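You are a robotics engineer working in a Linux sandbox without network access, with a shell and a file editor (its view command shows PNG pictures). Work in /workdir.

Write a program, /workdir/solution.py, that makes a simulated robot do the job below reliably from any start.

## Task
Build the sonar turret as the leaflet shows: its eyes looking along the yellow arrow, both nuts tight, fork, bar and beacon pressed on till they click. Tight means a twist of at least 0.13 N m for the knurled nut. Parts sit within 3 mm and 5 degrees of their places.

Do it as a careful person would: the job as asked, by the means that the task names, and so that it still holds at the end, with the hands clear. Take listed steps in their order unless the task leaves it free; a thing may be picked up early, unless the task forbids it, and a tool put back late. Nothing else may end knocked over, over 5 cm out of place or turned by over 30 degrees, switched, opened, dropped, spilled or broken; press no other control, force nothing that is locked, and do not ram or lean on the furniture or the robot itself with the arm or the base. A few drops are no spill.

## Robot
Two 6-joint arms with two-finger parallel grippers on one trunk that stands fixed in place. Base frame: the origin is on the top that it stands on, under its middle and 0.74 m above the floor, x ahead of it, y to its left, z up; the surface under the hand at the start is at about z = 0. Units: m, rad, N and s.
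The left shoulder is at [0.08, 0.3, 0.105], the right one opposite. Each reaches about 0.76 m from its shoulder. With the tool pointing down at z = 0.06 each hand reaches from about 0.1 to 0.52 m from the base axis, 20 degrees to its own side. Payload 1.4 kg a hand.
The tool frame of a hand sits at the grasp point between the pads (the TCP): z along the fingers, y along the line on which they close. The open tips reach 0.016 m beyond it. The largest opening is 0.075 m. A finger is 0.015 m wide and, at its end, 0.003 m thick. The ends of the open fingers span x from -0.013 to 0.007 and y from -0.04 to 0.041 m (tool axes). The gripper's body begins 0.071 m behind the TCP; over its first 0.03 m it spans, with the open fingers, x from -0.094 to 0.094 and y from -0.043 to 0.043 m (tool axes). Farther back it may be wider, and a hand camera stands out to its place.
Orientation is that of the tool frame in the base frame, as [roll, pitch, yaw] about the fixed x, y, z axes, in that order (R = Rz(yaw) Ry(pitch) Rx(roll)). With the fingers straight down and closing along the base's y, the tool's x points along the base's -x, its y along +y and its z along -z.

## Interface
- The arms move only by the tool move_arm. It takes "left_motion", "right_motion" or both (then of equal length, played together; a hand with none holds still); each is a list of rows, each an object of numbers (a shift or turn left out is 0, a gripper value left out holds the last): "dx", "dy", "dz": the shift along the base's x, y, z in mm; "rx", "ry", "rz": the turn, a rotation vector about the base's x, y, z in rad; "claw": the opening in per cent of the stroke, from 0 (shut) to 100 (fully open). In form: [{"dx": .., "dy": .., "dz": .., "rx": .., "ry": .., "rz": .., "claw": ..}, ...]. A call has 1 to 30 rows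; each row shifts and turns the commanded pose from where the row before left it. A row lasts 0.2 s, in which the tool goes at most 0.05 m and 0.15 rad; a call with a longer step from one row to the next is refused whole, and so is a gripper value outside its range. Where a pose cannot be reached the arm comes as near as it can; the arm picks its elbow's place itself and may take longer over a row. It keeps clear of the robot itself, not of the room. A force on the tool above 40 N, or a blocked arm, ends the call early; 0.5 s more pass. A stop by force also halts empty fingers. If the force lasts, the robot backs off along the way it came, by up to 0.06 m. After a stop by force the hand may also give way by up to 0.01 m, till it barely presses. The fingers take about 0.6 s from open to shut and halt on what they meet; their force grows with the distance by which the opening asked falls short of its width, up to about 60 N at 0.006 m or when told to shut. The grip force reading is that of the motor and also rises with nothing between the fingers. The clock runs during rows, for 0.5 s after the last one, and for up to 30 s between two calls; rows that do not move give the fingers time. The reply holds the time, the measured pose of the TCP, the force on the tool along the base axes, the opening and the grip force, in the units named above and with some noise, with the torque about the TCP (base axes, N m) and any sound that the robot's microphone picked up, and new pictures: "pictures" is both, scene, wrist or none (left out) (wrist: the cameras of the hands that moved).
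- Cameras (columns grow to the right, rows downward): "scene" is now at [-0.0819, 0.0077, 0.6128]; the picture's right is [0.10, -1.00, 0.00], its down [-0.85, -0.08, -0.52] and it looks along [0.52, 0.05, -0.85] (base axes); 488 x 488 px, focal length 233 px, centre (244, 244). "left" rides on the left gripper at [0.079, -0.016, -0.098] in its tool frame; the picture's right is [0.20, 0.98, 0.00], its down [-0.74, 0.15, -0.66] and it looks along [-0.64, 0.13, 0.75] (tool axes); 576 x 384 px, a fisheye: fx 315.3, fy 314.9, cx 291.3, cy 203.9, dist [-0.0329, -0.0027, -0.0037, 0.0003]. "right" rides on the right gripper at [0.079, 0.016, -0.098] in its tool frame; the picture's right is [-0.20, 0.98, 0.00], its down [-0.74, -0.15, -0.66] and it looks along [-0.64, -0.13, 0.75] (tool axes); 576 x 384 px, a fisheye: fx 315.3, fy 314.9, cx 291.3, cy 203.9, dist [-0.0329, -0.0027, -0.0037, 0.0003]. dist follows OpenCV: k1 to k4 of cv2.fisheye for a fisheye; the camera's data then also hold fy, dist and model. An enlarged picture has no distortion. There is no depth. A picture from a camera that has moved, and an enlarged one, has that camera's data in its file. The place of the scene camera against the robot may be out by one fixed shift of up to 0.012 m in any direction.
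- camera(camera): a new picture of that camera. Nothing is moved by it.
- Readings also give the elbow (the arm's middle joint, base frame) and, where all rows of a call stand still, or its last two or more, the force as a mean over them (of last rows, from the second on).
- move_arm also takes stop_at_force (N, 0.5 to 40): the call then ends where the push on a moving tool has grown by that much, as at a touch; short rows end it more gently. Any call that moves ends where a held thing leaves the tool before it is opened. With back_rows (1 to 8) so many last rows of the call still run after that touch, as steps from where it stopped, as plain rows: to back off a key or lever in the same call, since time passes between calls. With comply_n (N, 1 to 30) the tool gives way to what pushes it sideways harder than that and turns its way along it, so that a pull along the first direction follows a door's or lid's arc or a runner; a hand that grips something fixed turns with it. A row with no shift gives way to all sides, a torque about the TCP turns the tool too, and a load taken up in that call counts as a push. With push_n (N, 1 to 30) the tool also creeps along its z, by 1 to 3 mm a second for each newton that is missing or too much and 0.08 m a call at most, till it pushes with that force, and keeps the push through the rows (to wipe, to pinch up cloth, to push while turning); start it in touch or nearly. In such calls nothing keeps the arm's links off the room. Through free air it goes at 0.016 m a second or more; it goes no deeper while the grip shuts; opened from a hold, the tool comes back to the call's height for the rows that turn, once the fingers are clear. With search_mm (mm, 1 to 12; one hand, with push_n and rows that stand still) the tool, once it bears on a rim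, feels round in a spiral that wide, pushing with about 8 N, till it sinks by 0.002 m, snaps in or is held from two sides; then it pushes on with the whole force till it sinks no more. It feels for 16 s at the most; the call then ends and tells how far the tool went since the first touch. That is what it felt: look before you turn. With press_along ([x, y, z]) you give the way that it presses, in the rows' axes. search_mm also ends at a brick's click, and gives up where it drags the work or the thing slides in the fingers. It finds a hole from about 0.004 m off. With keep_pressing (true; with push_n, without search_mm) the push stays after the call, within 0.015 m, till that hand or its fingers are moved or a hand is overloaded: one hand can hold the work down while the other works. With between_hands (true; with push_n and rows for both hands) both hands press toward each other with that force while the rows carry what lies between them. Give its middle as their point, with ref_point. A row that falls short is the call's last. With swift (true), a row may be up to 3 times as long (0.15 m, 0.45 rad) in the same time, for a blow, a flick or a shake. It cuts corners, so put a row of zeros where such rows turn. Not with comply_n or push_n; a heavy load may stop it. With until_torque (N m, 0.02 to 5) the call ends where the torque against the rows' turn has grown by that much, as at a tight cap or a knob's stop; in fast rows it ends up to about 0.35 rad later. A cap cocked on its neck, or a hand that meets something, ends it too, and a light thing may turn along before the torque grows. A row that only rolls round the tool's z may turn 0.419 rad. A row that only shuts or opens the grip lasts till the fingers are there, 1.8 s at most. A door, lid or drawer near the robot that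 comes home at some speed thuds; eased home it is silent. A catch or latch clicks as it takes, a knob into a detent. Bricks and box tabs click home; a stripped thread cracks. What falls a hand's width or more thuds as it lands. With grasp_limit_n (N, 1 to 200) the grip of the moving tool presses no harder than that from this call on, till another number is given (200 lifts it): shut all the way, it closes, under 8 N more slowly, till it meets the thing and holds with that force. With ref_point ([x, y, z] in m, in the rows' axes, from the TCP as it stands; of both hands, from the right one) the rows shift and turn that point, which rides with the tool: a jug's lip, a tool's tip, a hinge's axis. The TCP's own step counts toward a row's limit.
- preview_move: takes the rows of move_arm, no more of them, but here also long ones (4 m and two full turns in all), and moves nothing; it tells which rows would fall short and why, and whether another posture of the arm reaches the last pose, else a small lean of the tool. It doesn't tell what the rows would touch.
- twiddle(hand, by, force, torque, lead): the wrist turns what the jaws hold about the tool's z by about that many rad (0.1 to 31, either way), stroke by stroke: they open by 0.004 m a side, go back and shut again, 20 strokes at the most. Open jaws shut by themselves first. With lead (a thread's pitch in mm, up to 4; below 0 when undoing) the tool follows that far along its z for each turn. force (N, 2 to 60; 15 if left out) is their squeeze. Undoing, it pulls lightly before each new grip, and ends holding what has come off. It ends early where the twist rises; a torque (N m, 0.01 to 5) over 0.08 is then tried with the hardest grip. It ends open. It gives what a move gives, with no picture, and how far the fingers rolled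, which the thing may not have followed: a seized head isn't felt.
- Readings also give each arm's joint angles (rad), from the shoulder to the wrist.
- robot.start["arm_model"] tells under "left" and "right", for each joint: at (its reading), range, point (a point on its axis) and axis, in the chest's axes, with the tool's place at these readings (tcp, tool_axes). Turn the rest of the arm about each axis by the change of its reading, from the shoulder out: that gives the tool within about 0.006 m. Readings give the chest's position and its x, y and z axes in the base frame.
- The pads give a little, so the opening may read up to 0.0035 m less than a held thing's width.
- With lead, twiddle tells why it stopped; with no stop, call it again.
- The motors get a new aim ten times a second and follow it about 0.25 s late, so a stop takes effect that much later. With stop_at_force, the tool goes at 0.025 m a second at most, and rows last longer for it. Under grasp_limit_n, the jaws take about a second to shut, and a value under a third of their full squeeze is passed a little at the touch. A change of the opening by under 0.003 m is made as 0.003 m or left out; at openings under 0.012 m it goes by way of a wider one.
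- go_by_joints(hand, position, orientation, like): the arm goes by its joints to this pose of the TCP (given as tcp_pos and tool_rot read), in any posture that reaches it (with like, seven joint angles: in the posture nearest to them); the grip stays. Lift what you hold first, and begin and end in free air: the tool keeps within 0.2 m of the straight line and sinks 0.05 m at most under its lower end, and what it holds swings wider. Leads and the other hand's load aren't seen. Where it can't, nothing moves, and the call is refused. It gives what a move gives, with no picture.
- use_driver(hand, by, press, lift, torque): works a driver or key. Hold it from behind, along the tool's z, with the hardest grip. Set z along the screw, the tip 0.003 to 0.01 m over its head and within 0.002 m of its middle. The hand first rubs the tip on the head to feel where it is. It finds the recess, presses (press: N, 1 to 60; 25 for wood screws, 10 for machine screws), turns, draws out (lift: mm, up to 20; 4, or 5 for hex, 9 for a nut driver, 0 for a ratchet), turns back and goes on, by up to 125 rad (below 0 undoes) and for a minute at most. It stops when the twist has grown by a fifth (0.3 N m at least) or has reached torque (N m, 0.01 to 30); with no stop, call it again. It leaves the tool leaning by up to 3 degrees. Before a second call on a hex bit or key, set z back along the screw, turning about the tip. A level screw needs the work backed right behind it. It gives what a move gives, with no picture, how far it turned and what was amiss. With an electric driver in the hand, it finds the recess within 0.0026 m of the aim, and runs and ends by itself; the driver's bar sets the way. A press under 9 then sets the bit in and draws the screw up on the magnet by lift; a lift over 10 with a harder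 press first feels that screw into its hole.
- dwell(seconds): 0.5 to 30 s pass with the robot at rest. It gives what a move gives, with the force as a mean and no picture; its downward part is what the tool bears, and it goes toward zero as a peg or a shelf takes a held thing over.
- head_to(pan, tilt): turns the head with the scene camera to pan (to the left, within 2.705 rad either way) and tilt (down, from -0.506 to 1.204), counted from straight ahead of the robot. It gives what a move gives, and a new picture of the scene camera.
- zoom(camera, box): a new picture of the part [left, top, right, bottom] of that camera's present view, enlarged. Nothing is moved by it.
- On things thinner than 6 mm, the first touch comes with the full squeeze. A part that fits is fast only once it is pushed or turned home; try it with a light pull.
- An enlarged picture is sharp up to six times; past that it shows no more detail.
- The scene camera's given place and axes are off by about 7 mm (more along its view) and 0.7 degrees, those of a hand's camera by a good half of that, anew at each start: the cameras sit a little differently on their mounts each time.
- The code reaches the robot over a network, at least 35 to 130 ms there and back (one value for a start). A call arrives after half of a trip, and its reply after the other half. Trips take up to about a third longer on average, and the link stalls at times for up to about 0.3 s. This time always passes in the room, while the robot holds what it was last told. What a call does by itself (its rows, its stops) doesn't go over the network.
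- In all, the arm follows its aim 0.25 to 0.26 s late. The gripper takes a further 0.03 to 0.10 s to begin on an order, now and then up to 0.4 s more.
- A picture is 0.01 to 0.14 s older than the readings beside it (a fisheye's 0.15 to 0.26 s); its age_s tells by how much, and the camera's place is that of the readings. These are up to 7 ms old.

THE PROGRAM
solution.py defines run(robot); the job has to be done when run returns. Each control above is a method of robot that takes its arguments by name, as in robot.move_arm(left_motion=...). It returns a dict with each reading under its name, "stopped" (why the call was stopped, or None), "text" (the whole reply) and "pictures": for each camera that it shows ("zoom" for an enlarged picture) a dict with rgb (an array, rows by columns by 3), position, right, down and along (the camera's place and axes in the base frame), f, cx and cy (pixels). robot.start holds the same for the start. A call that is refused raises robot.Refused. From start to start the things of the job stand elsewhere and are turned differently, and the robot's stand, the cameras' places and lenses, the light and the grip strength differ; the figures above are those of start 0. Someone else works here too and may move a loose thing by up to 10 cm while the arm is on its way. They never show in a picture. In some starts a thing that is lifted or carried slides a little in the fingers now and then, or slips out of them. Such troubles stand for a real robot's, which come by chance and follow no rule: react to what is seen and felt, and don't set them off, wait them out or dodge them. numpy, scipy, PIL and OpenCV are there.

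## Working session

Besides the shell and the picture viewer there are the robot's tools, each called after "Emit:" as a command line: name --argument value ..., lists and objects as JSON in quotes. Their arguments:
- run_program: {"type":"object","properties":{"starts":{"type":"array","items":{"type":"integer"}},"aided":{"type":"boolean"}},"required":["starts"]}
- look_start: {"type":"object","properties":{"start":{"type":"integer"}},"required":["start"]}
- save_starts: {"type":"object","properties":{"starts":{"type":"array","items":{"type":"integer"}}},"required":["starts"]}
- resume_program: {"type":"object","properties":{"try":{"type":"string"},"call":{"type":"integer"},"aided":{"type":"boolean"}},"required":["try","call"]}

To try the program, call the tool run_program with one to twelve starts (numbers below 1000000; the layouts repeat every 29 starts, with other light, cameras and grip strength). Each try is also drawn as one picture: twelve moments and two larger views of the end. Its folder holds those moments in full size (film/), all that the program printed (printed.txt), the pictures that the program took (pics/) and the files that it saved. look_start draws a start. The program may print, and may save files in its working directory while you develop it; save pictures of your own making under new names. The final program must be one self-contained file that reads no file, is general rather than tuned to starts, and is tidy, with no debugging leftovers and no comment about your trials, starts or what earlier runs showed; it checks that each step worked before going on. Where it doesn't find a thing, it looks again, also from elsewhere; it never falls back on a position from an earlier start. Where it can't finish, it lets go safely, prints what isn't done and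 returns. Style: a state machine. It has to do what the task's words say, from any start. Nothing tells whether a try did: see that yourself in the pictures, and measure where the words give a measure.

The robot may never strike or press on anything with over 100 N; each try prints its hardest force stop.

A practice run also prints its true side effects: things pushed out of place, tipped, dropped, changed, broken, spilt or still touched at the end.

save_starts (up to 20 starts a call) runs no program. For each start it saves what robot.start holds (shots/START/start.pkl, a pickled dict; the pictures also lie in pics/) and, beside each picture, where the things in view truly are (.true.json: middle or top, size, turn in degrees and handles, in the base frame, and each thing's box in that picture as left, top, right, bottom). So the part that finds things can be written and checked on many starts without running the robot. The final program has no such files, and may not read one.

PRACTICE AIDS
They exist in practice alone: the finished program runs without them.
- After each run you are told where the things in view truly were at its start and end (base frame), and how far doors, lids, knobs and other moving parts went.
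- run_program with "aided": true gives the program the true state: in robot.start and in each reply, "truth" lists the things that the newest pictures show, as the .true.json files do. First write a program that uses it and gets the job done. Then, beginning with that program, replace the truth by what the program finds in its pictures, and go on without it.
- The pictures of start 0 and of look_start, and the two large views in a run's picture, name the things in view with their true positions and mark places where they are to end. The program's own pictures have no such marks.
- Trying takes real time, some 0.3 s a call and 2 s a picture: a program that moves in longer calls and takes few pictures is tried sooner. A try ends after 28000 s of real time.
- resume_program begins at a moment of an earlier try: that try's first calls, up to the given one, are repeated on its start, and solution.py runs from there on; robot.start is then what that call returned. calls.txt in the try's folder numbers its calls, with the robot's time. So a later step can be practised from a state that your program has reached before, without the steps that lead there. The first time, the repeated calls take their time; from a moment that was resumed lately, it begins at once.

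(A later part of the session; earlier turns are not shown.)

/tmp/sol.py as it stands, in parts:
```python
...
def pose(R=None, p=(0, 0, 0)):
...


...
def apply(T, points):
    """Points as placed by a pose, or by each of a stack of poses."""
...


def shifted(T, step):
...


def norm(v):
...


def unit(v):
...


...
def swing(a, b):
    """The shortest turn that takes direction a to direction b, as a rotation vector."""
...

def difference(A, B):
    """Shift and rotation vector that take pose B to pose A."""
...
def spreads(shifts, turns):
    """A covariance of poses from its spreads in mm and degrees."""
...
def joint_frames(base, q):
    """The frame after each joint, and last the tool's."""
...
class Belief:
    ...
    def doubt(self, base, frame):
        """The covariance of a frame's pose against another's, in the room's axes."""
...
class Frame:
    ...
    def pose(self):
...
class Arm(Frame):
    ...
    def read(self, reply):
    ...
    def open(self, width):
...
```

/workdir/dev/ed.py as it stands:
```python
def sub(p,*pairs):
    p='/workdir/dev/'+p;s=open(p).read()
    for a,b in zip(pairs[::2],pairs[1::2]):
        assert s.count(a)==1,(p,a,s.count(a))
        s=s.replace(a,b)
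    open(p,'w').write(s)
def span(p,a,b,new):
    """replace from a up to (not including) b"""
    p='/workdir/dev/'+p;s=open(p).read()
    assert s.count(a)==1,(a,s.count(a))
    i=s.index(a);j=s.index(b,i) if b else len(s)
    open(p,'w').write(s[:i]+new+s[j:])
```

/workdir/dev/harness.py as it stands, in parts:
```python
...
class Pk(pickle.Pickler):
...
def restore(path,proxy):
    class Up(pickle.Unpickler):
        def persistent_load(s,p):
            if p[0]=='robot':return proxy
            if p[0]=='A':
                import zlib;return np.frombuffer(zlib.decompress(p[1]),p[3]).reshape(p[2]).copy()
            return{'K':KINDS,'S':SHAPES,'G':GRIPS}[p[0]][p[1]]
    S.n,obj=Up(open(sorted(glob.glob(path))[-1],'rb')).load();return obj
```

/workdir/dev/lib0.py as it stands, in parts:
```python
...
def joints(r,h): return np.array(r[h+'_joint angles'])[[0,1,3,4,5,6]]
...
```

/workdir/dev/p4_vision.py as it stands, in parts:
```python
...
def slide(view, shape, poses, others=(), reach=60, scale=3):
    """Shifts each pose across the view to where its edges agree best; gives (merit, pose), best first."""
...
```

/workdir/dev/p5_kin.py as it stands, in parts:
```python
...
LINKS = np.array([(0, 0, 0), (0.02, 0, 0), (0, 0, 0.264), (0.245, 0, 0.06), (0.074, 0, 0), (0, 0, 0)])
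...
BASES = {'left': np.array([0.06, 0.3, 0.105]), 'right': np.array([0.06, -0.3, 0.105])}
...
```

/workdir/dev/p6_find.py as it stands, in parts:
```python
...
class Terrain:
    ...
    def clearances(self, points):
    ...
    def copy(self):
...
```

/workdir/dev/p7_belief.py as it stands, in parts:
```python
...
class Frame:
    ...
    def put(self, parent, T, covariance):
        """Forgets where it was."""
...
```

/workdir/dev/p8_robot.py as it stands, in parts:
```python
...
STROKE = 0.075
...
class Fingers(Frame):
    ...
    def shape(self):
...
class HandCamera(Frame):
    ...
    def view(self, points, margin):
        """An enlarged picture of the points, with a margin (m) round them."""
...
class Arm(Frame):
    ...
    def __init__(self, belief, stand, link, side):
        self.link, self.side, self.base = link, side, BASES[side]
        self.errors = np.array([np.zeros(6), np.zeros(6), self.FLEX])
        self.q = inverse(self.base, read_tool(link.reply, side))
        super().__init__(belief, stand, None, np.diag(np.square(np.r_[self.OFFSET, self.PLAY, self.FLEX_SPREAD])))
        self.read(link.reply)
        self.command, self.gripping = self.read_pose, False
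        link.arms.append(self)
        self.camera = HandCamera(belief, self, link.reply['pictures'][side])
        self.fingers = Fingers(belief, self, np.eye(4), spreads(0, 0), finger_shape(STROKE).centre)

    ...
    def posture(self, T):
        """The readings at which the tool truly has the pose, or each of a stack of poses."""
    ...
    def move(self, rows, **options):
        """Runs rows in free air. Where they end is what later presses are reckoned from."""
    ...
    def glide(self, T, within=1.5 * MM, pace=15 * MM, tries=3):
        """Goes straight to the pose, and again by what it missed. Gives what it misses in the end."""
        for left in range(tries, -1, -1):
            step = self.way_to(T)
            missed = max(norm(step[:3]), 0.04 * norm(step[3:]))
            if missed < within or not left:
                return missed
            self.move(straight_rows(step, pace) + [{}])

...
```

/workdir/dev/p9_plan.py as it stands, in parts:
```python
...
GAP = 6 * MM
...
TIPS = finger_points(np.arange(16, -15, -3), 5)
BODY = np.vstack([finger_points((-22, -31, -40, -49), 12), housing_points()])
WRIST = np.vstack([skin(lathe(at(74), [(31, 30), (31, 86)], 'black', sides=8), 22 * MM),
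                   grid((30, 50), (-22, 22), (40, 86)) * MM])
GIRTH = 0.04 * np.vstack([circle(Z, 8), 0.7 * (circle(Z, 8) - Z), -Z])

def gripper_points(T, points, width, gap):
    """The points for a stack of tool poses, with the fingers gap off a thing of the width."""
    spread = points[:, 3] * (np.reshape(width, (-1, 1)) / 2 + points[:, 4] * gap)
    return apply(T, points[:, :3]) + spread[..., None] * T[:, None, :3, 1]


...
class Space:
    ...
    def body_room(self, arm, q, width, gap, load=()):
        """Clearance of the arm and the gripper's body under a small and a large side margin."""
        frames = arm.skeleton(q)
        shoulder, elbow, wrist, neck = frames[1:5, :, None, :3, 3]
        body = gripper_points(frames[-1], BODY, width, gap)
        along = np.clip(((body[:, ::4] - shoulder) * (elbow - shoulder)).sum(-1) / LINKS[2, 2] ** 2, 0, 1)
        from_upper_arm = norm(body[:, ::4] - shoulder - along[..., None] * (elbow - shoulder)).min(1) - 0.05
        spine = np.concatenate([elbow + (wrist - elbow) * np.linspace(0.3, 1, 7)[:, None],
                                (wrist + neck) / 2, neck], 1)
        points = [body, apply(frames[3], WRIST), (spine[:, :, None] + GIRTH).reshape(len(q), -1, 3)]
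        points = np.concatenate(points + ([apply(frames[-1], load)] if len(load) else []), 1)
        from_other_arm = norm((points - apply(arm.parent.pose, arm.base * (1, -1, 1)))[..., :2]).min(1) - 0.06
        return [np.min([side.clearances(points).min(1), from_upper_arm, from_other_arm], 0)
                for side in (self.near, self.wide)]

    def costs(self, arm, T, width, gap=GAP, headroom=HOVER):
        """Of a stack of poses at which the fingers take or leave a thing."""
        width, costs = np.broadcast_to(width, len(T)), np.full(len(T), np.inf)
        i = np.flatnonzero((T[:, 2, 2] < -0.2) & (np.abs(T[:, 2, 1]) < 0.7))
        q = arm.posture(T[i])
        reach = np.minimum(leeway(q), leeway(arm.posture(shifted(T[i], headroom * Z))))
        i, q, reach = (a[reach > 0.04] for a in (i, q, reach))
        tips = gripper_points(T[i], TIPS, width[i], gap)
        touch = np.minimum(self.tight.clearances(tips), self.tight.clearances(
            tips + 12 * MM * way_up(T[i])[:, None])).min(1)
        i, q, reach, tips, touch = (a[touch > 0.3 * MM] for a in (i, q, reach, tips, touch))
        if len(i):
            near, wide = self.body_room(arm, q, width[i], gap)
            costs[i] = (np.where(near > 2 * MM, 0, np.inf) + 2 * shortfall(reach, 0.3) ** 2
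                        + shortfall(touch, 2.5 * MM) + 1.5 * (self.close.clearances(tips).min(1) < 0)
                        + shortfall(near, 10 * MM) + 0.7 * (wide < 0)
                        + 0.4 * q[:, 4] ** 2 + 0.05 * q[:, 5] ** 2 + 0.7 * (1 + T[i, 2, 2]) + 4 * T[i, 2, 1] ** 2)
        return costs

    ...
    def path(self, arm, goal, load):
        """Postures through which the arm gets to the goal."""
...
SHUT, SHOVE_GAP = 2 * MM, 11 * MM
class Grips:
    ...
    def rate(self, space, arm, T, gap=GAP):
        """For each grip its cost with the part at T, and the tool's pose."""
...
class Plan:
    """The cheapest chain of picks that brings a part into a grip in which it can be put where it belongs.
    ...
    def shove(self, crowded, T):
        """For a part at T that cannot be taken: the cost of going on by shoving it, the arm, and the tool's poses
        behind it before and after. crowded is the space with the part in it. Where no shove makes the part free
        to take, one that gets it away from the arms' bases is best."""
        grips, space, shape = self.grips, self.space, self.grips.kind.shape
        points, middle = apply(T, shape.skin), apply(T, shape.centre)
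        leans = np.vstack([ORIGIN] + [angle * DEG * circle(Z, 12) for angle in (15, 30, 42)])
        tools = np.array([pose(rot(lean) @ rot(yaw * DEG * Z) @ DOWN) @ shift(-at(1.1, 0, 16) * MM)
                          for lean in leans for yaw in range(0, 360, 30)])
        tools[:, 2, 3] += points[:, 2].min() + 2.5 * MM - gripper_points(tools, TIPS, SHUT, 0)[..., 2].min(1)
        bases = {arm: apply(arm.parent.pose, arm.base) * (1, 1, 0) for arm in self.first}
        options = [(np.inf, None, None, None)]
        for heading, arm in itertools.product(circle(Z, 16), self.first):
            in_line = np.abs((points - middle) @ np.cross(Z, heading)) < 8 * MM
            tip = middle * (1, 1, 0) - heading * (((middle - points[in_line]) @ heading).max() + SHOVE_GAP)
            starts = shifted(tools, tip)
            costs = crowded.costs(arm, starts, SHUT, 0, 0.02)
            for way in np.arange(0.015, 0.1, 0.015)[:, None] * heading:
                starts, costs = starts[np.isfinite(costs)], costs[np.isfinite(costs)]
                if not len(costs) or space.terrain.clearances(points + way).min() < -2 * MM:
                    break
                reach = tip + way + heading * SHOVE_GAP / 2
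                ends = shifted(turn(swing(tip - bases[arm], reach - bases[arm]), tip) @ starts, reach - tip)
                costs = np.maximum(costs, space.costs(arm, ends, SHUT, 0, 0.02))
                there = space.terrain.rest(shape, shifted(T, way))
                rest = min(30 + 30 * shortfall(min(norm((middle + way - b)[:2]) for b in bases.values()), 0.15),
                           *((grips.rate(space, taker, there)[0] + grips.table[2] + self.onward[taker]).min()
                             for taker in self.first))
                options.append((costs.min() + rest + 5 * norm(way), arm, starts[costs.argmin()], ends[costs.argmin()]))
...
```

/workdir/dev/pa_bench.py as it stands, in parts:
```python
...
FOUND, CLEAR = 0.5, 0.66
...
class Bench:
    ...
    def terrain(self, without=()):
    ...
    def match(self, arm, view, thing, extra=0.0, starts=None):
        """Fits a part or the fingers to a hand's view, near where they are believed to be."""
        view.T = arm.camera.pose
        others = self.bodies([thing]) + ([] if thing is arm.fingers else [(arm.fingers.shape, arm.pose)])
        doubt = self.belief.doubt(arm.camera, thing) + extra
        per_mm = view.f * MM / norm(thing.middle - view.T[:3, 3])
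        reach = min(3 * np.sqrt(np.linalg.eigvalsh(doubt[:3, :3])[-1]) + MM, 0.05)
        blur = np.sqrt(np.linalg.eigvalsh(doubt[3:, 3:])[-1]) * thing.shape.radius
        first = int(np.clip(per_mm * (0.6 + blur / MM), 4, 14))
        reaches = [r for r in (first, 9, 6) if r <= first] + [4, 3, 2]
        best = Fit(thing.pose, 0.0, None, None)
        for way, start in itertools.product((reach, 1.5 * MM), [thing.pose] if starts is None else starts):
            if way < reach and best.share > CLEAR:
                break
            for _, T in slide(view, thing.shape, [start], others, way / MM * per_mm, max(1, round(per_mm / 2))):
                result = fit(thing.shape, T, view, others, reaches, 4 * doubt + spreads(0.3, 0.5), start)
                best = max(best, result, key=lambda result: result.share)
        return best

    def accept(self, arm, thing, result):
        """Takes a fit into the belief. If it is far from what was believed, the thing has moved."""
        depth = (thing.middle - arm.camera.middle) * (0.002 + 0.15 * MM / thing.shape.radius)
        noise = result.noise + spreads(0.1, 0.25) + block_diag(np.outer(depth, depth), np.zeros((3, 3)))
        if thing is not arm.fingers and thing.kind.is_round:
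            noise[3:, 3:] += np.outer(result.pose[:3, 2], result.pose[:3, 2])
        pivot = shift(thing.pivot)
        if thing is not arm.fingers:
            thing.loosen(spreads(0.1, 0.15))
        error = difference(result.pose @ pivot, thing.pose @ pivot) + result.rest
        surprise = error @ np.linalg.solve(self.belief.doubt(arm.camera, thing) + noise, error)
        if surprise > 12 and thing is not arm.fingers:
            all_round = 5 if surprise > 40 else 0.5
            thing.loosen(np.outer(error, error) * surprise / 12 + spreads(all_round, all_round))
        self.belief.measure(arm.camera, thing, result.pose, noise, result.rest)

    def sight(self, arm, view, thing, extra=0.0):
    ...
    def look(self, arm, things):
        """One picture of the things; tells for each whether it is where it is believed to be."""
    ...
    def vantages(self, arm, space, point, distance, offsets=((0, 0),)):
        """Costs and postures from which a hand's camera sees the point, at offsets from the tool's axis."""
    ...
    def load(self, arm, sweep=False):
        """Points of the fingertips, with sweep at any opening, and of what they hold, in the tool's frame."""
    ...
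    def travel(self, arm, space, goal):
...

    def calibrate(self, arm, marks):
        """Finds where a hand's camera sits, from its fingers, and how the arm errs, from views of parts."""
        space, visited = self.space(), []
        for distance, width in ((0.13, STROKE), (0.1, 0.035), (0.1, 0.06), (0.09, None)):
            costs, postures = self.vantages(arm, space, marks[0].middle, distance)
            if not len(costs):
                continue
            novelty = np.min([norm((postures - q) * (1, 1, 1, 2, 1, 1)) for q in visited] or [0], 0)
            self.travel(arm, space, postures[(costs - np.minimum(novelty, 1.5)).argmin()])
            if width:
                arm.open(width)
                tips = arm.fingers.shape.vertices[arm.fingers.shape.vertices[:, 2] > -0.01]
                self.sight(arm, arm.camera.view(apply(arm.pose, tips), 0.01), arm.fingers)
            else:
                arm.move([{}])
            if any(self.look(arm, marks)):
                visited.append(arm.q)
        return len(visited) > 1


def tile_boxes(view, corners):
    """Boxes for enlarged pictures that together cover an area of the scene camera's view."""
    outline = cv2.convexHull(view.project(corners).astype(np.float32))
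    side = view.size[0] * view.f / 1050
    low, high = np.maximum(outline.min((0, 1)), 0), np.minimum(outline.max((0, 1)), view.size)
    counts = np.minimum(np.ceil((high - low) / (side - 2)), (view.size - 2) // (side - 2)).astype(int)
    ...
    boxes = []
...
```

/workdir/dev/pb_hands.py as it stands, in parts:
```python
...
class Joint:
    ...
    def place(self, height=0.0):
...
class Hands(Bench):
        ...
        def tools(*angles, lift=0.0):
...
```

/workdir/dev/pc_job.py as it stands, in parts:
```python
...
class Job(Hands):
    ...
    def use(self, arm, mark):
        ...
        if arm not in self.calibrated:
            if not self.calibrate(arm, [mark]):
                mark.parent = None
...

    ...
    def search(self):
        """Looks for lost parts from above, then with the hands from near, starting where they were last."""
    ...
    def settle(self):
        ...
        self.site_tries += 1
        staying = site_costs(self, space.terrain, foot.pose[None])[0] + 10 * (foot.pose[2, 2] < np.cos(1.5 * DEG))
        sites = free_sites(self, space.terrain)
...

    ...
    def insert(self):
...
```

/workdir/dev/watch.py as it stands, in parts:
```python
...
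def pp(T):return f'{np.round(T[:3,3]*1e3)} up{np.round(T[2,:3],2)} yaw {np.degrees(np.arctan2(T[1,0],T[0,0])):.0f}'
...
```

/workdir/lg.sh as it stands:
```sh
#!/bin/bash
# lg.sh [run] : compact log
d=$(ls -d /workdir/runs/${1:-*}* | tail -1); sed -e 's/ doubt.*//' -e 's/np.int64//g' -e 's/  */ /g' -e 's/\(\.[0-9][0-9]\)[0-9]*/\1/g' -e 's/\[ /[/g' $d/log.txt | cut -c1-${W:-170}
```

```bash
cd /workdir; cat > dev/t2.py <<'EOF'
import sys,pickle,re;sys.path.insert(0,'/workdir/dev')
from pc_job import *
from scipy.optimize import minimize
np.set_printoptions(precision=0,suppress=True,linewidth=170)
D=[x for s in (3,7) for x in pickle.load(open(f'/workdir/runs/050_start{s}/probe.pkl','rb'))]
q=np.array([d[0] for d in D]);bad=np.array(['no clear posture' in d[1] for d in D])
F=joint_frames(np.array([0,0,.105]),q);T=F[-1]
def seg(P,a,b):
    a,b=np.array(a),np.array(b)
    al=np.clip(((P-a)*(b-a)).sum(-1)/((b-a)**2).sum(-1),0,1);return norm(P-a-al[...,None]*(b-a))
def room(x):
    x=x*MM;S=x[:16].reshape(4,4);P=apply(T,S[:,:3]);r=S[:,3]
    ru,rp,L,zp,rpole,rc,px=x[16:]
    d=np.stack([seg(P,F[1][:,None,:3,3],F[2][:,None,:3,3])-ru,seg(P,(px,-L,zp),(px,L,zp))-rp,seg(P,(-.06,-.3,0),(-.06,-.3,.6))-rpole,seg(P,(0,0,0),(0,0,.08))-rc],1)-r
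    return d
x0=np.array([0,0,-10,15, -25,0,-65,55, -40,0,-125,52, 88,-17,-115,18, 37,55,70,0,42,45,0.])
s=np.where(bad,-1,1)
def loss(x,w):return np.logaddexp(0,-s*room(x).min((1,2))/w).sum()+((x-x0)**2).sum()/2000
best=None
for t in range(3):
  x=x0+np.random.default_rng(t).normal(size=len(x0))*4*(t>0)
  for w in (.006,.003,.0015):x=minimize(loss,x,(w,),method='L-BFGS-B',options=dict(eps=.05,maxiter=60)).x
  d=room(x);m=d.min((1,2));print(round(loss(x,.0015)),x,'false ok',(m[bad]>0).sum(),'false bad',(m[~bad]<0).sum(),np.sort(m[bad])[-8:]*1e3,np.sort(m[~bad])[:6]*1e3)
print(collections.Counter(d[bad].reshape(bad.sum(),-1).argmin(1).tolist()))
for i in np.flatnonzero(bad&(m>.004)):print(T[i,:3,3]*1e3,T[i,:3,2]*100,q[i]*100,m[i]*1e3)
EOF
OMP_NUM_THREADS=1 python dev/t2.py
```

```text
72 [  -9.    3.   -6.   15.  -34.    2.  -72.   52.  -67.  -14. -126.   41.   77.  -17. -113.   16.   48.   33.   93.   38.   35.   56.    9.] false ok 15 false bad 12 [2. 4. 5. 5. 6. 8. 8. 9.] [-6. -4. -4. -2. -2. -1.]
72 [  -9.    3.   -5.   16.  -34.    2.  -73.   53.  -67.  -13. -129.   44.   78.  -17. -112.   17.   48.   32.   93.   38.   33.   55.   10.] false ok 14 false bad 12 [2. 4. 5. 5. 6. 8. 8. 9.] [-6. -4. -4. -2. -2. -2.]
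97 [ -10.  -16.  -11.    6.  -33.    3.  -68.   54.  -47.   -8. -132.   46.   77.  -16. -115.   18.   47.   46.   83.   24.   31.   52.    4.] false ok 16 false bad 16 [ 5.  6.  6.  8.  8. 10. 13. 15.] [-7. -6. -3. -3. -2. -2.]
Counter({1: 163, 3: 95, 5: 94, 4: 53, 13: 24, 2: 22, 15: 13, 10: 9, 7: 7, 9: 3, 11: 2})
[ 26. 133.  40.] [   0.   -6. -100.] [162. -32.  88. 107.  -0. -80.] 10.150638682294314
[ 25. 130.  39.] [ 28. -47. -84.] [174.  21.  64. 126. -20. -31.] 15.018904050777527
[  48. -120.   18.] [  8.  19. -98.] [-109.  -28.   93.  105.   16. -116.] 5.4650533082621005
[152. -39.  21.] [ 26.  22. -94.] [-93. -46. 113.  93.  35. 146.] 13.212364782843336
[56. 70. 31.] [-50.  10. -86.] [  62.  -19.   90.  124.   38. -114.] 7.6263525219536294
[-10. 130.  38.] [ 51.   5. -86.] [202. -24.  87. 115. -51. 103.] 5.619838613606268
[165.  71.  15.] [ 49. -30. -82.] [ 120.  -32.  121.   81.  -60. -185.] 4.069940833524945
[ -12. -149.   33.] [ 34.  -0. -94.] [-194.  -13.   80.  102.   32.  -22.] 7.810495213712715
[ -18. -204.   38.] [-19. -26. -95.] [-124.  -53.  109.   81.  -27. -197.] 5.665089401375896
```

```bash
cd /workdir; python - <<'EOF'
s=open('dev/t2.py').read()
s=s.replace("ru,rp,L,zp,rpole,rc,px=x[16:]","ru,rp,L,zp,rpole,rc,px=x[16:]").replace("seg(P,(px,-L,zp),(px,L,zp))-rp","norm(np.maximum(np.abs(P)-(px,L,zp),0))-rp").replace("37,55,70,0,42,45,0.]","47,10,100,60,35,50,36.]")
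open('dev/t2.py','w').write(s)
EOF
OMP_NUM_THREADS=1 python dev/t2.py
```

```text
70 [  11.    7.  -17.    8.  -33.    4.  -74.   52.  -58.   -9. -149.   50.   78.  -16. -112.   14.   51.   12.  111.   50.   31.   48.   16.] false ok 13 false bad 14 [ 2.  2.  4.  5.  7.  7.  9. 10.] [-4. -3. -3. -2. -2. -2.]
102 [  -1.    2.  -11.   12.  -22.    2.  -52.   55.  -59.   -5. -140.   53.   78.  -17. -111.   18.   47.   12.   92.   48.   32.   46.   10.] false ok 19 false bad 13 [ 3.  4.  6.  6.  8. 10. 13. 18.] [-8. -6. -5. -4. -3. -3.]
102 [   0.   -1.  -11.   11.  -22.    2.  -52.   55.  -60.   -5. -140.   53.   78.  -17. -111.   18.   47.   13.   92.   47.   33.   46.    9.] false ok 19 false bad 13 [ 3.  4.  6.  6.  9. 10. 12. 18.] [-8. -6. -5. -3. -3. -3.]
Counter({1: 156, 5: 142, 3: 95, 2: 31, 13: 29, 10: 11, 15: 9, 7: 4, 9: 3, 11: 2, 6: 2, 4: 1})
[ 25. 130.  39.] [ 28. -47. -84.] [174.  21.  64. 126. -20. -31.] 12.299321113429178
[109. -40.  31.] [ 38.  54. -75.] [ -99.  -29.   98.  120.   67. -141.] 6.171244482636229
[152. -39.  21.] [ 26.  22. -94.] [-93. -46. 113.  93.  35. 146.] 10.436531868896433
[124.  29.  38.] [ 17. -54. -82.] [ 113.  -11.   98.  117.  -40. -107.] 8.528122064647627
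[ -12. -149.   33.] [ 34.  -0. -94.] [-194.  -13.   80.  102.   32.  -22.] 5.9584200268885565
[ -18. -204.   38.] [-19. -26. -95.] [-124.  -53.  109.   81.  -27. -197.] 17.724517242071023
```

```bash
cd /workdir/dev; cat > e.py <<'EOF'
from ed import *
sub('p9_plan.py','''

def gripper_points(''','''
# The robot keeps these balls of the gripper (middle, radius) off its upper arm and off these rods (ends, radius).
BALLS = np.array([(-9, 0, -6, 15), (-34, 0, -72, 52), (-60, 0, -128, 44), (77, 0, -113, 16)]) * MM
RODS = [(at(0, 0, 0), at(0, 0, 0.6), 0.035)]
RODS += [rod for x, y, _ in BASES.values() for rod in (
    (at(x, y, 0), at(x, y, 0.08), 0.056), (at(x + 0.009, y - 0.093, 0.038), at(x + 0.009, y + 0.093, 0.038), 0.033))]


def from_rod(points, a, b):
    along = np.clip(((points - a) * (b - a)).sum(-1) / ((b - a) ** 2).sum(-1), 0, 1)
    return norm(points - a - along[..., None] * (b - a))


def own_room(arm, q):
    """How far the gripper is from where the robot holds it off itself, for a stack of readings."""
    frames = joint_frames(arm.base, q)
    balls = BALLS[:, :3].copy()
    balls[-1, 1] = arm.camera.local[1, 3]
    balls = apply(frames[-1], balls)
    rods = RODS + [(*frames[1:3, :, None, :3, 3], 0.048)]
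    return np.min([from_rod(balls, a, b) - radius - BALLS[:, 3] for a, b, radius in rods], (0, 2))


def gripper_points(''','''        shoulder, elbow, wrist, neck = frames[1:5, :, None, :3, 3]
        body = gripper_points(frames[-1], BODY, width, gap)
        along = np.clip(((body[:, ::4] - shoulder) * (elbow - shoulder)).sum(-1) / LINKS[2, 2] ** 2, 0, 1)
        from_upper_arm = norm(body[:, ::4] - shoulder - along[..., None] * (elbow - shoulder)).min(1) - 0.05
''','''        elbow, wrist, neck = frames[2:5, :, None, :3, 3]
''','''points = [body, apply(frames[3], WRIST), (spine[:, :, None] + GIRTH).reshape(len(q), -1, 3)]''',
'''points = [gripper_points(frames[-1], BODY, width, gap), apply(frames[3], WRIST),
                  (spine[:, :, None] + GIRTH).reshape(len(q), -1, 3)]''',
'''        return [np.min([side.clearances(points).min(1), from_upper_arm, from_other_arm], 0)
                for side in (self.near, self.wide)]
''','''        from_robot = np.minimum(own_room(arm, q), from_other_arm)
        return [np.minimum(side.clearances(points).min(1), from_robot) for side in (self.near, self.wide)]
''','''        i, q, reach = (a[reach > 0.04] for a in (i, q, reach))
''','''        for refused in arm.refused:
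            reach[np.abs(q - refused).max(1) < 0.12] = 0
        i, q, reach = (a[reach > 0.04] for a in (i, q, reach))
''',
'''        tools[:, 2, 3] += points[:, 2].min() + 2.5 * MM - gripper_points(tools, TIPS, SHUT, 0)[..., 2].min(1)
''','''        tools[:, 2, 3] += 2.5 * MM - gripper_points(tools, TIPS, SHUT, 0)[..., 2].min(1)
        sunk = min(space.terrain.clearances(points).min(), 0) - 2 * MM
''','''            starts = shifted(tools, tip)
            costs = crowded.costs(arm, starts, SHUT, 0, 0.02)
''','''            floor = -space.close.clearances(tip) * Z
            starts = shifted(tools, tip + floor)
            costs = crowded.costs(arm, starts, SHUT, 0, 0.02)
            costs += np.inf if floor[2] + 6 * MM > points[in_line, 2].max() else 0
''','''.min() < -2 * MM:
                    break''','''.min() < sunk:
                    break''')
sub('p8_robot.py','self.command, self.gripping = self.read_pose, False','self.command, self.gripping, self.refused = self.read_pose, False, []',
'''            if missed < within or not left:
                return missed
''','''            if not left and missed > 4 * MM and 'would meet' in self.link.reply['text']:
                self.refused.append(self.posture(T))
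            if missed < within or not left:
                return missed
''')
span('pa_bench.py','        best = Fit(thing.pose, 0.0, None, None)','    def accept(','''        ray = thing.middle - view.T[:3, 3]
        depths = int(40 * np.sqrt(ray @ doubt[:3, :3] @ ray) / (ray @ ray))
        best = Fit(thing.pose, 0.0, None, None)
        for way, start in itertools.product((reach, 1.5 * MM), [thing.pose] if starts is None else starts):
            if way < reach and best.share > CLEAR:
                break
            poses = [shifted(start, 0.06 * k * ray) for k in range(-depths, depths + 1)]
            for _, T in slide(view, thing.shape, poses, others, way / MM * per_mm, max(1, round(per_mm / 2)))[:3]:
                result = fit(thing.shape, T, view, others, reaches, 4 * doubt + spreads(0.3, 0.5), start)
                best = max(best, result, key=lambda result: result.share)
        return best

''')
span('pa_bench.py','    def calibrate(','def tile_boxes(','''    def calibrate(self, arm, mark):
        """Finds where a hand's camera sits, from its fingers, and how the arm errs, from views of a part."""
        space, visited, sightings = self.space(), [], 0
        for distance, width in ((0.13, STROKE), (0.1, 0.035), (0.1, 0.06), (0.09, None), (0.12, None), (0.1, None)):
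            costs, postures = self.vantages(arm, space, mark.middle, distance)
            if not len(costs) or sightings == 4:
                continue
            novelty = np.min([norm((postures - q) * (1, 1, 1, 2, 1, 1)) for q in visited] or [0], 0)
            self.travel(arm, space, postures[(costs - np.minimum(novelty, 1.5)).argmin()])
            visited.append(arm.q)
            if width:
                arm.open(width)
                tips = arm.fingers.shape.vertices[arm.fingers.shape.vertices[:, 2] > -0.01]
                self.sight(arm, arm.camera.view(apply(arm.pose, tips), 0.01), arm.fingers)
            else:
                arm.move([{}])
            sightings += self.look(arm, [mark])[0]
        return sightings > 1


''')
sub('pc_job.py','self.calibrate(arm, [mark])','self.calibrate(arm, mark)')
sub('harness.py',"S.n,obj=Up(open(sorted(glob.glob(path))[-1],'rb')).load();return obj","""S.n,obj=Up(open(sorted(glob.glob(path))[-1],'rb')).load()
    for a in obj.arms:a.__dict__.setdefault('refused',[])
    return obj""")
EOF
python e.py; cat > t1.py <<'EOF'
import sys,os;sys.path.insert(0,'/workdir/dev');os.chdir('/tmp')
from watch import *
def test(job,ks):
  for k in ks:
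    jt=job.joints[k]
    space=job.space([jt.part]);t=time.time()
    placing = jt.grips.rate(space, job.left, jt.place(jt.release), GAP / 2)[0]
    plan=Plan(jt.grips, space, {job.left: placing, job.right: placing + np.inf},jt.part.pose)
    b=plan.best();print(jt.title,pp(jt.part.pose),b[0],b[1].side,time.time()-t)
    c,a,tool,end=plan.shove(job.space(),jt.part.pose)
    print('  shove',c,a and (a.side,tool[:3,2],difference(end,tool)*U,a.posture(tool)),time.time()-t)
    jt.part.put(jt.base,jt.place(),spreads(1,1))
test(restore('/workdir/runs/049_start7/ck_*fork*',None),[4,5])
job=restore('/workdir/runs/049_start3/ck_*sensor*',None)
s=job.joints[5].part
R=rot(-22*DEG*Z)@rot(swing(unit([.46,.88,.11]),Z));s.put(job.room,pose(R,(.164,.319,.019)),spreads(1,1))
test(job,[5])
EOF
OMP_NUM_THREADS=1 python t1.py
```

```text
the fork [ 96. 196.   7.] up[0.01 0.97 0.22] yaw 74 3.1608617806666928 left 0.2714259624481201
  shove 3.1905738415417884 ('left', array([-0.13, -0.22, -0.97]), array([-14.1 , -14.88,   0.  ,  -0.  ,  -0.  ,  -9.71]), array([-0.56, -0.47,  0.98,  1.06, -0.24,  0.99])) 1.25771164894104
the sensor [125. 271.  13.] up[0.04 1.   0.02] yaw -13 inf left 1.3211400508880615
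  shove 47.95206178502683 ('left', array([-0.43, -0.25, -0.87]), array([ -6.77, -20.88,   0.  ,  -0.  ,  -0.  , -14.96]), array([ 0.45, -0.04,  0.94,  1.21, -0.01, -1.13])) 1.8962111473083496
the sensor [164. 319.  19.] up[0.46 0.88 0.11] yaw -46 9.542030528770766 left 1.1979880332946777
  shove 8.898228867838746 ('left', array([-0.13,  0.22, -0.97]), array([-33.63,  91.77,   0.  ,  -0.  ,  -0.  ,  53.47]), array([-0.65, -0.27,  0.95,  1.11,  0.12,  0.93])) 2.242974042892456
```

Emit:
run_program --starts '[7,3,1,6]'

```text
start 7: the program ran to its end; ended at 494 s after 350 calls; force stops 0; side effects: none; picture: runs/051_start7/film.png
truly, at the start (base frame, m): turret foot middle [0.327, 0.287, 0.041], turned 10.0 degrees; blue pan servo middle [0.257, 0.528, 0.01], turned 34.0 degrees; clamp plate middle [0.292, 0.405, 0.025], turned -90.0 degrees; sonar sensor middle [0.129, 0.264, 0.008], turned -12.0 degrees; knurled nut middle [0.337, 0.202, 0.017], turned 20.0 degrees; sensor fork middle [0.125, 0.196, 0.01], turned 74.0 degrees; top bar middle [0.393, 0.406, 0.019], turned -91.0 degrees; red beacon middle [0.111, 0.054, 0.009], turned 21.0 degrees; leaflet middle [0.518, 0.245, 0.133], turned -90.0 degrees; turret parts board middle [0.287, 0.245, 0.013], turned -90.0 degrees
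truly, at the end (base frame, m): turret foot middle [0.287, 0.272, 0.041], turned 15.0 degrees; blue pan servo middle [0.169, 0.772, 0.013], turned 118.0 degrees; clamp plate middle [0.292, 0.405, 0.025], turned -90.0 degrees; sonar sensor middle [0.129, 0.264, 0.008], turned -12.0 degrees; knurled nut middle [0.337, 0.202, 0.017], turned 20.0 degrees; sensor fork middle [0.125, 0.196, 0.01], turned 74.0 degrees; top bar middle [0.393, 0.406, 0.019], turned -92.0 degrees; red beacon middle [0.111, 0.054, 0.009], turned 21.0 degrees
deliver: the left arm was stopped: stopped in row 9 (left hand): the held thing left the tool; the commanded pose is now the measured one
search: the servo is nowhere to be seen
search: the servo is nowhere to be seen
search: the servo is nowhere to be seen
Not done: the servo, the plate, the first nut, the second nut, the fork, the sensor, the bar, the beacon.

start 3: the program ran to its end; ended at 1000 s after 569 calls; force stops 0; side effects: none; picture: runs/051_start3/film.png
truly, at the start (base frame, m): turret foot middle [0.269, 0.24, 0.041], turned -86.0 degrees; blue pan servo middle [0.145, 0.125, 0.01], turned -90.0 degrees; clamp plate middle [0.307, 0.404, 0.025], turned -86.0 degrees; sonar sensor middle [0.168, 0.315, 0.017], turned -20.0 degrees; knurled nut middle [0.311, 0.52, 0.006], turned 109.0 degrees; knurled nut middle [0.349, 0.154, 0.017], turned 117.0 degrees; sensor fork middle [0.345, 0.075, 0.023], turned 154.0 degrees; top bar middle [0.367, 0.328, 0.019], turned 117.0 degrees; red beacon middle [0.285, 0.02, 0.02], turned 149.0 degrees; leaflet middle [0.544, 0.261, 0.133], turned -86.0 degrees; turret parts board middle [0.313, 0.244, 0.013], turned -86.0 degrees
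truly, at the end (base frame, m): turret foot middle [0.29, 0.222, 0.041], turned 44.0 degrees; blue pan servo middle [0.283, 0.215, 0.049], turned 45.0 degrees; clamp plate middle [0.283, 0.215, 0.057], turned -135.0 degrees; sonar sensor middle [0.294, 0.219, 0.093], turned 46.0 degrees; knurled nut middle [0.312, 0.243, 0.065], turned 151.0 degrees; knurled nut middle [0.255, 0.187, 0.065], turned 64.0 degrees; sensor fork middle [0.29, 0.222, 0.089], turned 46.0 degrees; top bar middle [0.29, 0.222, 0.116], turned -134.0 degrees; red beacon middle [0.29, 0.222, 0.133], turned 177.0 degrees
the first nut withstood 0.42 N m
the second nut withstood 0.36 N m
The turret is built.

start 1: the program ran to its end; ended at 857 s after 524 calls; force stops 0; side effects: none; picture: runs/051_start1/film.png
truly, at the start (base frame, m): turret foot middle [0.309, 0.108, 0.041], turned -135.0 degrees; blue pan servo middle [0.467, 0.104, 0.034], turned -116.0 degrees; clamp plate middle [0.458, 0.186, 0.025], turned -135.0 degrees; sonar sensor middle [0.227, -0.108, 0.022], turned -130.0 degrees; knurled nut middle [0.261, 0.273, 0.006], turned 81.0 degrees; sensor fork middle [0.382, -0.022, 0.018], turned -139.0 degrees; top bar middle [0.246, 0.165, 0.019], turned -148.0 degrees; red beacon middle [0.288, -0.097, 0.02], turned -56.0 degrees; turret parts board middle [0.341, 0.077, 0.013], turned -135.0 degrees; leaflet middle [0.504, -0.087, 0.133], turned -135.0 degrees; teal club t-shirt middle [0.695, 0.439, 0.043], its own corners (two of the hem, then the upper outer ends) [[0.779, 0.532, 0.009], [0.692, 0.413, 0.002], [0.69, 0.582, 0.003], [0.797, 0.453, 0.001]], the middle of its top edge [0.583, 0.367, 0.011], 13% lying open
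truly, at the end (base frame, m): turret foot middle [0.309, 0.11, 0.041], turned -136.0 degrees; blue pan servo middle [0.316, 0.117, 0.049], turned -136.0 degrees; clamp plate middle [0.315, 0.116, 0.057], turned -137.0 degrees; sonar sensor middle [0.305, 0.113, 0.093], turned -136.0 degrees; knurled nut middle [0.344, 0.145, 0.065], turned 21.0 degrees; knurled nut middle [0.287, 0.089, 0.065], turned 112.0 degrees; sensor fork middle [0.308, 0.11, 0.089], turned 44.0 degrees; top bar middle [0.308, 0.11, 0.116], turned 44.0 degrees; red beacon middle [0.308, 0.11, 0.133], turned 117.0 degrees
the first nut withstood 0.32 N m
fasten: the second nut is not seen on its stud
the second nut withstood 0.27 N m
The turret is built.

start 6: the program ran to its end; ended at 1006 s after 584 calls; force stops 0; side effects: none; picture: runs/051_start6/film.png
truly, at the start (base frame, m): turret foot middle [0.185, 0.135, 0.036], turned 49.0 degrees; blue pan servo middle [0.565, 0.24, 0.023], turned 148.0 degrees; clamp plate middle [0.457, 0.186, 0.025], turned -135.0 degrees; sonar sensor middle [0.539, 0.149, 0.022], turned 138.0 degrees; knurled nut middle [0.585, 0.169, 0.017], turned -61.0 degrees; knurled nut middle [0.415, 0.301, 0.017], turned 6.0 degrees; sensor fork middle [0.27, 0.247, 0.007], turned 8.0 degrees; top bar middle [0.365, 0.18, 0.019], turned -106.0 degrees; red beacon middle [0.177, -0.124, 0.015], turned 51.0 degrees; turret parts board middle [0.341, 0.077, 0.013], turned -135.0 degrees; leaflet middle [0.504, -0.087, 0.133], turned -135.0 degrees; teal club t-shirt middle [0.695, 0.439, 0.043], its own corners (two of the hem, then the upper outer ends) [[0.779, 0.532, 0.009], [0.692, 0.413, 0.002], [0.69, 0.582, 0.003], [0.797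, 0.453, 0.001]], the middle of its top edge [0.583, 0.367, 0.011], 13% lying open
truly, at the end (base frame, m): turret foot middle [0.337, 0.377, 0.03], turned -136.0 degrees; blue pan servo middle [0.344, 0.383, 0.038], turned -136.0 degrees; clamp plate middle [0.344, 0.383, 0.046], turned -136.0 degrees; sonar sensor middle [0.334, 0.38, 0.082], turned -136.0 degrees; knurled nut middle [0.315, 0.356, 0.054], turned -106.0 degrees; knurled nut middle [0.373, 0.411, 0.054], turned -40.0 degrees; sensor fork middle [0.337, 0.376, 0.078], turned 44.0 degrees; top bar middle [0.337, 0.376, 0.105], turned 44.0 degrees; red beacon middle [0.337, 0.376, 0.122], turned 26.0 degrees
the first nut withstood 0.40 N m
the second nut withstood 0.37 N m
The turret is built.
```

```bash
cd /workdir; W=190 ./lg.sh 051_start7 | awk -F'[][]' '$2>=44 && $2<=90' | head -60; ls runs/051_start7/film runs/051_start7/*.jpg | head -30
```

```text
[44] find nut NOT FOUND
[44] find nut NOT FOUND
[46] find nut NOT FOUND
[46] find nut NOT FOUND
[48] find nut NOT FOUND
[48] find nut NOT FOUND
[50] find nut NOT FOUND
[50] find nut NOT FOUND
[52] find nut [117. 403. 0.] up[-0.09 -0.01 1. ] yaw 1
[52] == settle the servo t=55 cpu=12
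[55] see foot 0.77 e [0.2 -0.38 -0.04 1.16 -0.97 -0. ]
[55] identify foot True [321. 282. 14.] up[0.01 -0.01 1. ] yaw 10
[57] see foot 0.83 e [-0.06 -0.06 0.51 0.24 0.23 -0.18]
[61] shut 26.8/27.2
[63] see foot 0.69 e [0.65 0.36 0.1 0.24 -0.63 -0.05]
[63] set_down foot [278. 267. 14.] up[0. 0. 1.] yaw 15 toolz [-0.02 -0.01 -1. ]
[71] see foot 0.74 e [1.5 0.84 0.18 0.1 -1.89 0.39]
[71] identify foot True [280. 268. 14.] up[0.03 -0.01 1. ] yaw 15
[71] == settle the servo t=78 cpu=14
[74] see foot 0.69 e [0.34 0.01 -0.05 0.08 0.43 -0.25]
[74] identify foot True [280. 268. 14.] up[0.03 -0. 1. ] yaw 15
[76] see foot 0.71 e [0.61 -0.01 -0.11 -0.15 -0.25 0.01]
[79] shut 26.8/27.2
[81] see foot 0.68 e [0.28 0.36 0.31 0.3 0.03 -0.03]
[81] set_down foot [279. 268. 14.] up[0. 0. 1.] yaw 15 toolz [-0. -0.01 -1. ]
[89] see foot 0.76 e [0.49 0.29 0.01 -0.04 -1.71 0.34]
[89] identify foot True [280. 268. 14.] up[0.03 -0.01 1. ] yaw 15
[89] == settle the servo t=96 cpu=16
runs/051_start7/survey011.jpg
runs/051_start7/survey042.jpg
runs/051_start7/survey153.jpg
runs/051_start7/survey222.jpg
runs/051_start7/survey291.jpg

runs/051_start7/film:
00_0s.png
01_28s.png
02_54s.png
03_78s.png
04_101s.png
05_129s.png
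06_157s.png
07_198s.png
08_258s.png
09_328s.png
10_408s.png
11_494s.png
```

```bash
cd /workdir; W=190 ./lg.sh 051_start7 | awk -F'[][]' '$2>=90 && $2<=156' | head -60; python dev/mont.py pics/m.png 3 460 runs/051_start7/fits/071*jpg runs/051_start7/fits/089*jpg $(ls runs/051_start7/fits/1[1-4]*servo.jpg | tail -6) runs/051_start7/survey153.jpg
```

```text
[92] see foot 0.70 e [-0.34 0.16 0.29 0.11 0.93 -0.2 ]
[92] identify foot True [280. 268. 14.] up[0.02 -0. 1. ] yaw 15
[94] see foot 0.83 e [-0.06 -0.02 0.46 0.02 0.48 -0.11]
[97] shut 26.8/27.2
[99] see foot 0.69 e [0.56 0.37 0.05 0.38 -0.57 0.3 ]
[99] set_down foot [279. 268. 14.] up[0. 0. 1.] yaw 15 toolz [-0.01 -0.01 -1. ]
[107] see foot 0.76 e [0.36 -0.03 -0.1 0.25 -1.72 0.04]
[107] identify foot True [280. 268. 14.] up[0.03 -0. 1. ] yaw 15
[107] == fetch the servo t=114 cpu=19
[107] plan 10.16 left (18, 46) toolz [0.21 0.14 -0.97] stops 108
[110] see servo 0.84 e [8.03 7.81 -8.76 0.64 -0.34 -0.5 ]
[110] identify servo True [264. 504. 12.] up[0.01 -1. 0. ] yaw 34
[110] == fetch the servo t=121 cpu=22
[110] plan 10.28 left (8, 14) toolz [-0.14 0.22 -0.97] stops 108
[113] see servo 0.82 e [-0.56 2.42 1.15 -0.62 0.6 -0.41]
[113] identify servo True [265. 505. 12.] up[0. -1. -0.] yaw 34
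[115] see servo 0.81 e [-0.4 0.85 0.47 0.13 0.28 0.05]
[118] shut 53.1/54.0
[119] == deliver the servo t=135 cpu=24
[120] see servo 0.83 e [-0.48 0.64 0.27 0.19 -0.19 0.12]
[120] set_down servo [104. 522. 10.] up[-0. -1. -0.] yaw 60 toolz [-0.23 0.13 -0.97]
[128] see servo 0.86 e [-0.27 0.73 4.02 0.47 0.05 -0.06]
[128] identify servo True [104. 523. 11.] up[0. -1. -0.] yaw 60
[128] == fetch the servo t=147 cpu=25
[128] plan 5.37 left (9, 40) toolz [0.44 -0.25 -0.87] stops 108
[132] see servo 0.86 e [2.09 0.23 3.5 0.77 0.35 0.25]
[132] identify servo True [104. 524. 11.] up[0.01 -1. 0.01] yaw 60
[134] see servo 0.80 e [0.34 -0.08 1.26 0.15 0.18 0.09]
[138] shut 53.1/54.0
[139] == deliver the servo t=164 cpu=28
[140] see servo 0.78 e [0.75 -0.39 0.44 -0.24 0.4 0.33]
[140] set_down servo [192. 38. 11.] up[0. 0. 1.] yaw -150 toolz [0.39 -0.68 -0.62]
[141] move_arm {} stopped in row 9 (left hand): the held thing left the tool; the commanded pose is now the measured one ['heard: thud']
[141] PRINT deliver: the left arm was stopped: stopped in row 9 (left hand): the held thing left the tool; the commanded pose is now the measured one
[141] == recover the servo t=168 cpu=29
[144] == search the servo t=171 cpu=29
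[153] find servo NOT FOUND
[153] find plate [286. 400. 24.] up[0.01 0.05 1. ] yaw 90
[153] find nut [331. 197. 11.] up[0.07 0.06 1. ] yaw 2
[153] find nut NOT FOUND
[153] find fork [93. 196. 13.] up[0.03 1. -0.05] yaw 76
[153] find sensor [125. 271. 13.] up[0.04 1. 0.02] yaw -13
[153] find bar [387. 402. 11.] up[0.01 -0.01 1. ] yaw 89
[153] find beacon [111. 34. 11.] up[0.2 0.97 -0.11] yaw -157
[153] find servo NOT FOUND
[155] find servo NOT FOUND
[155] find servo NOT FOUND
```

View /workdir/pics/m.png

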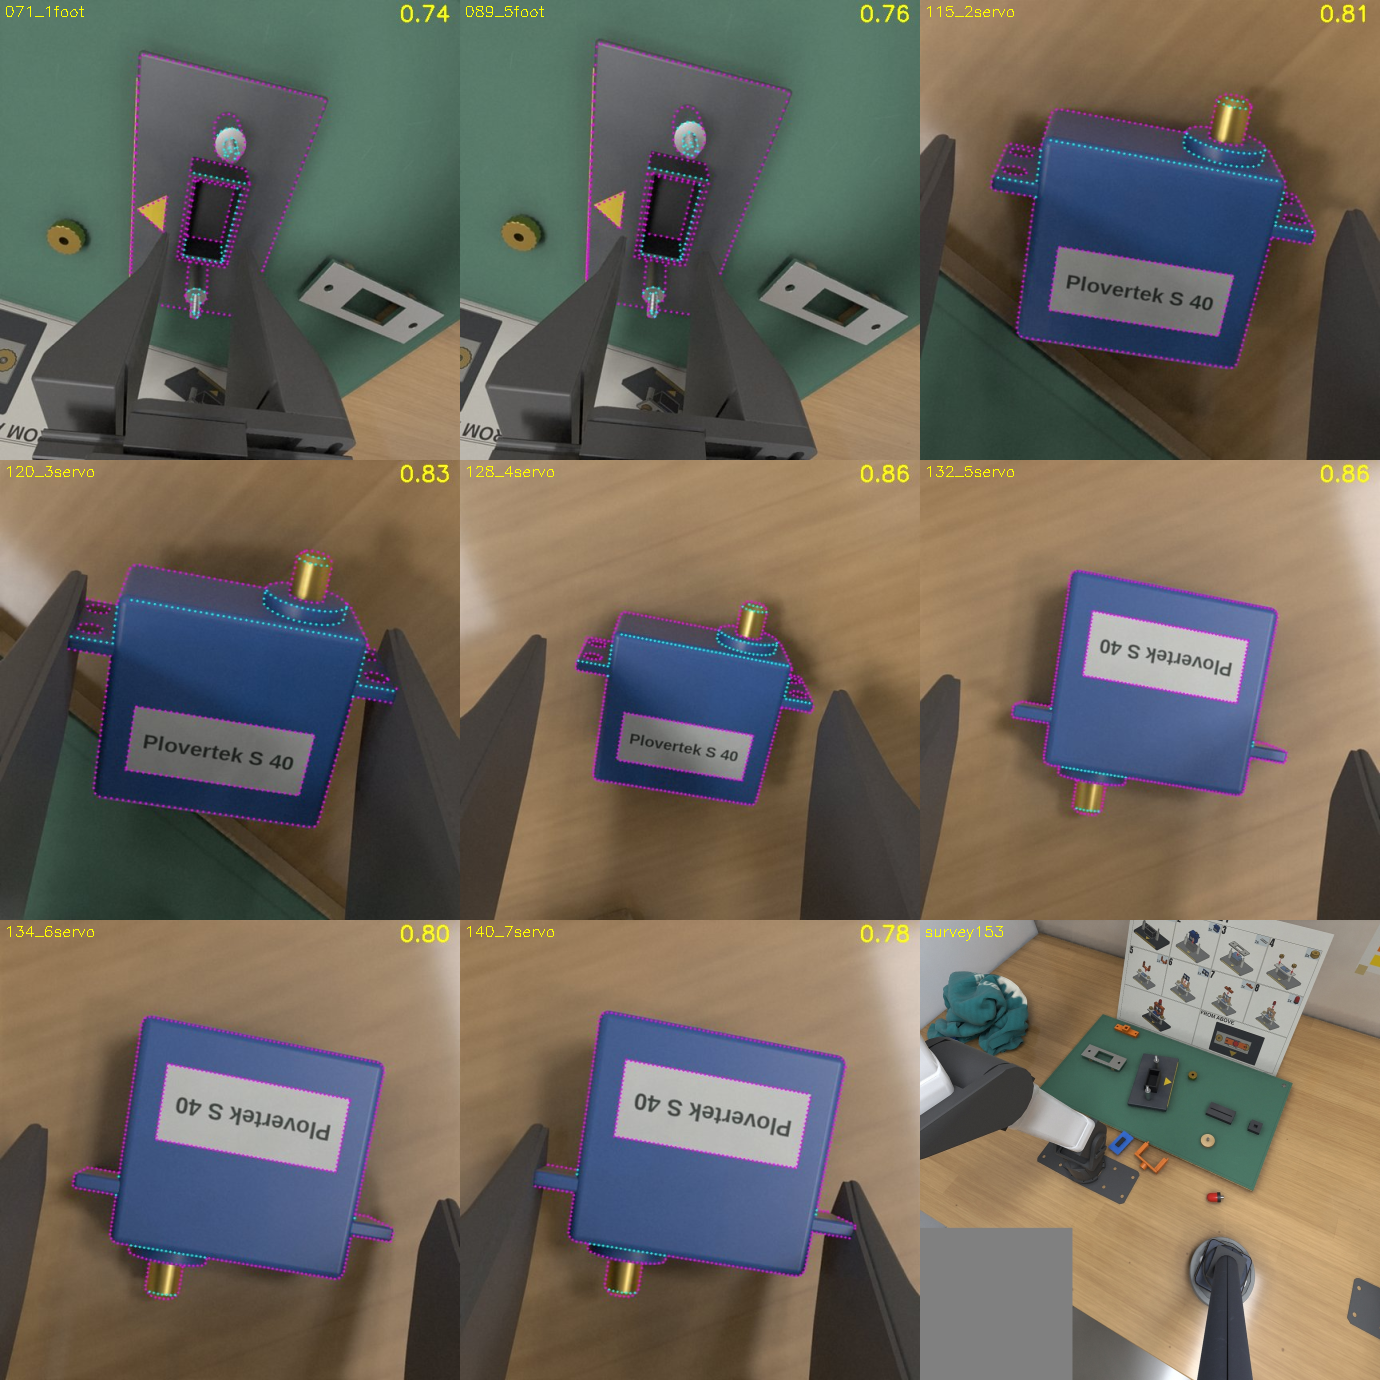

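```bash
cd /workdir/dev; python - <<'EOF'
from ed import *
sub('pc_job.py','np.cos(1.5 * DEG)','np.cos(3 * DEG)')
EOF
```

```text
(no output)
```

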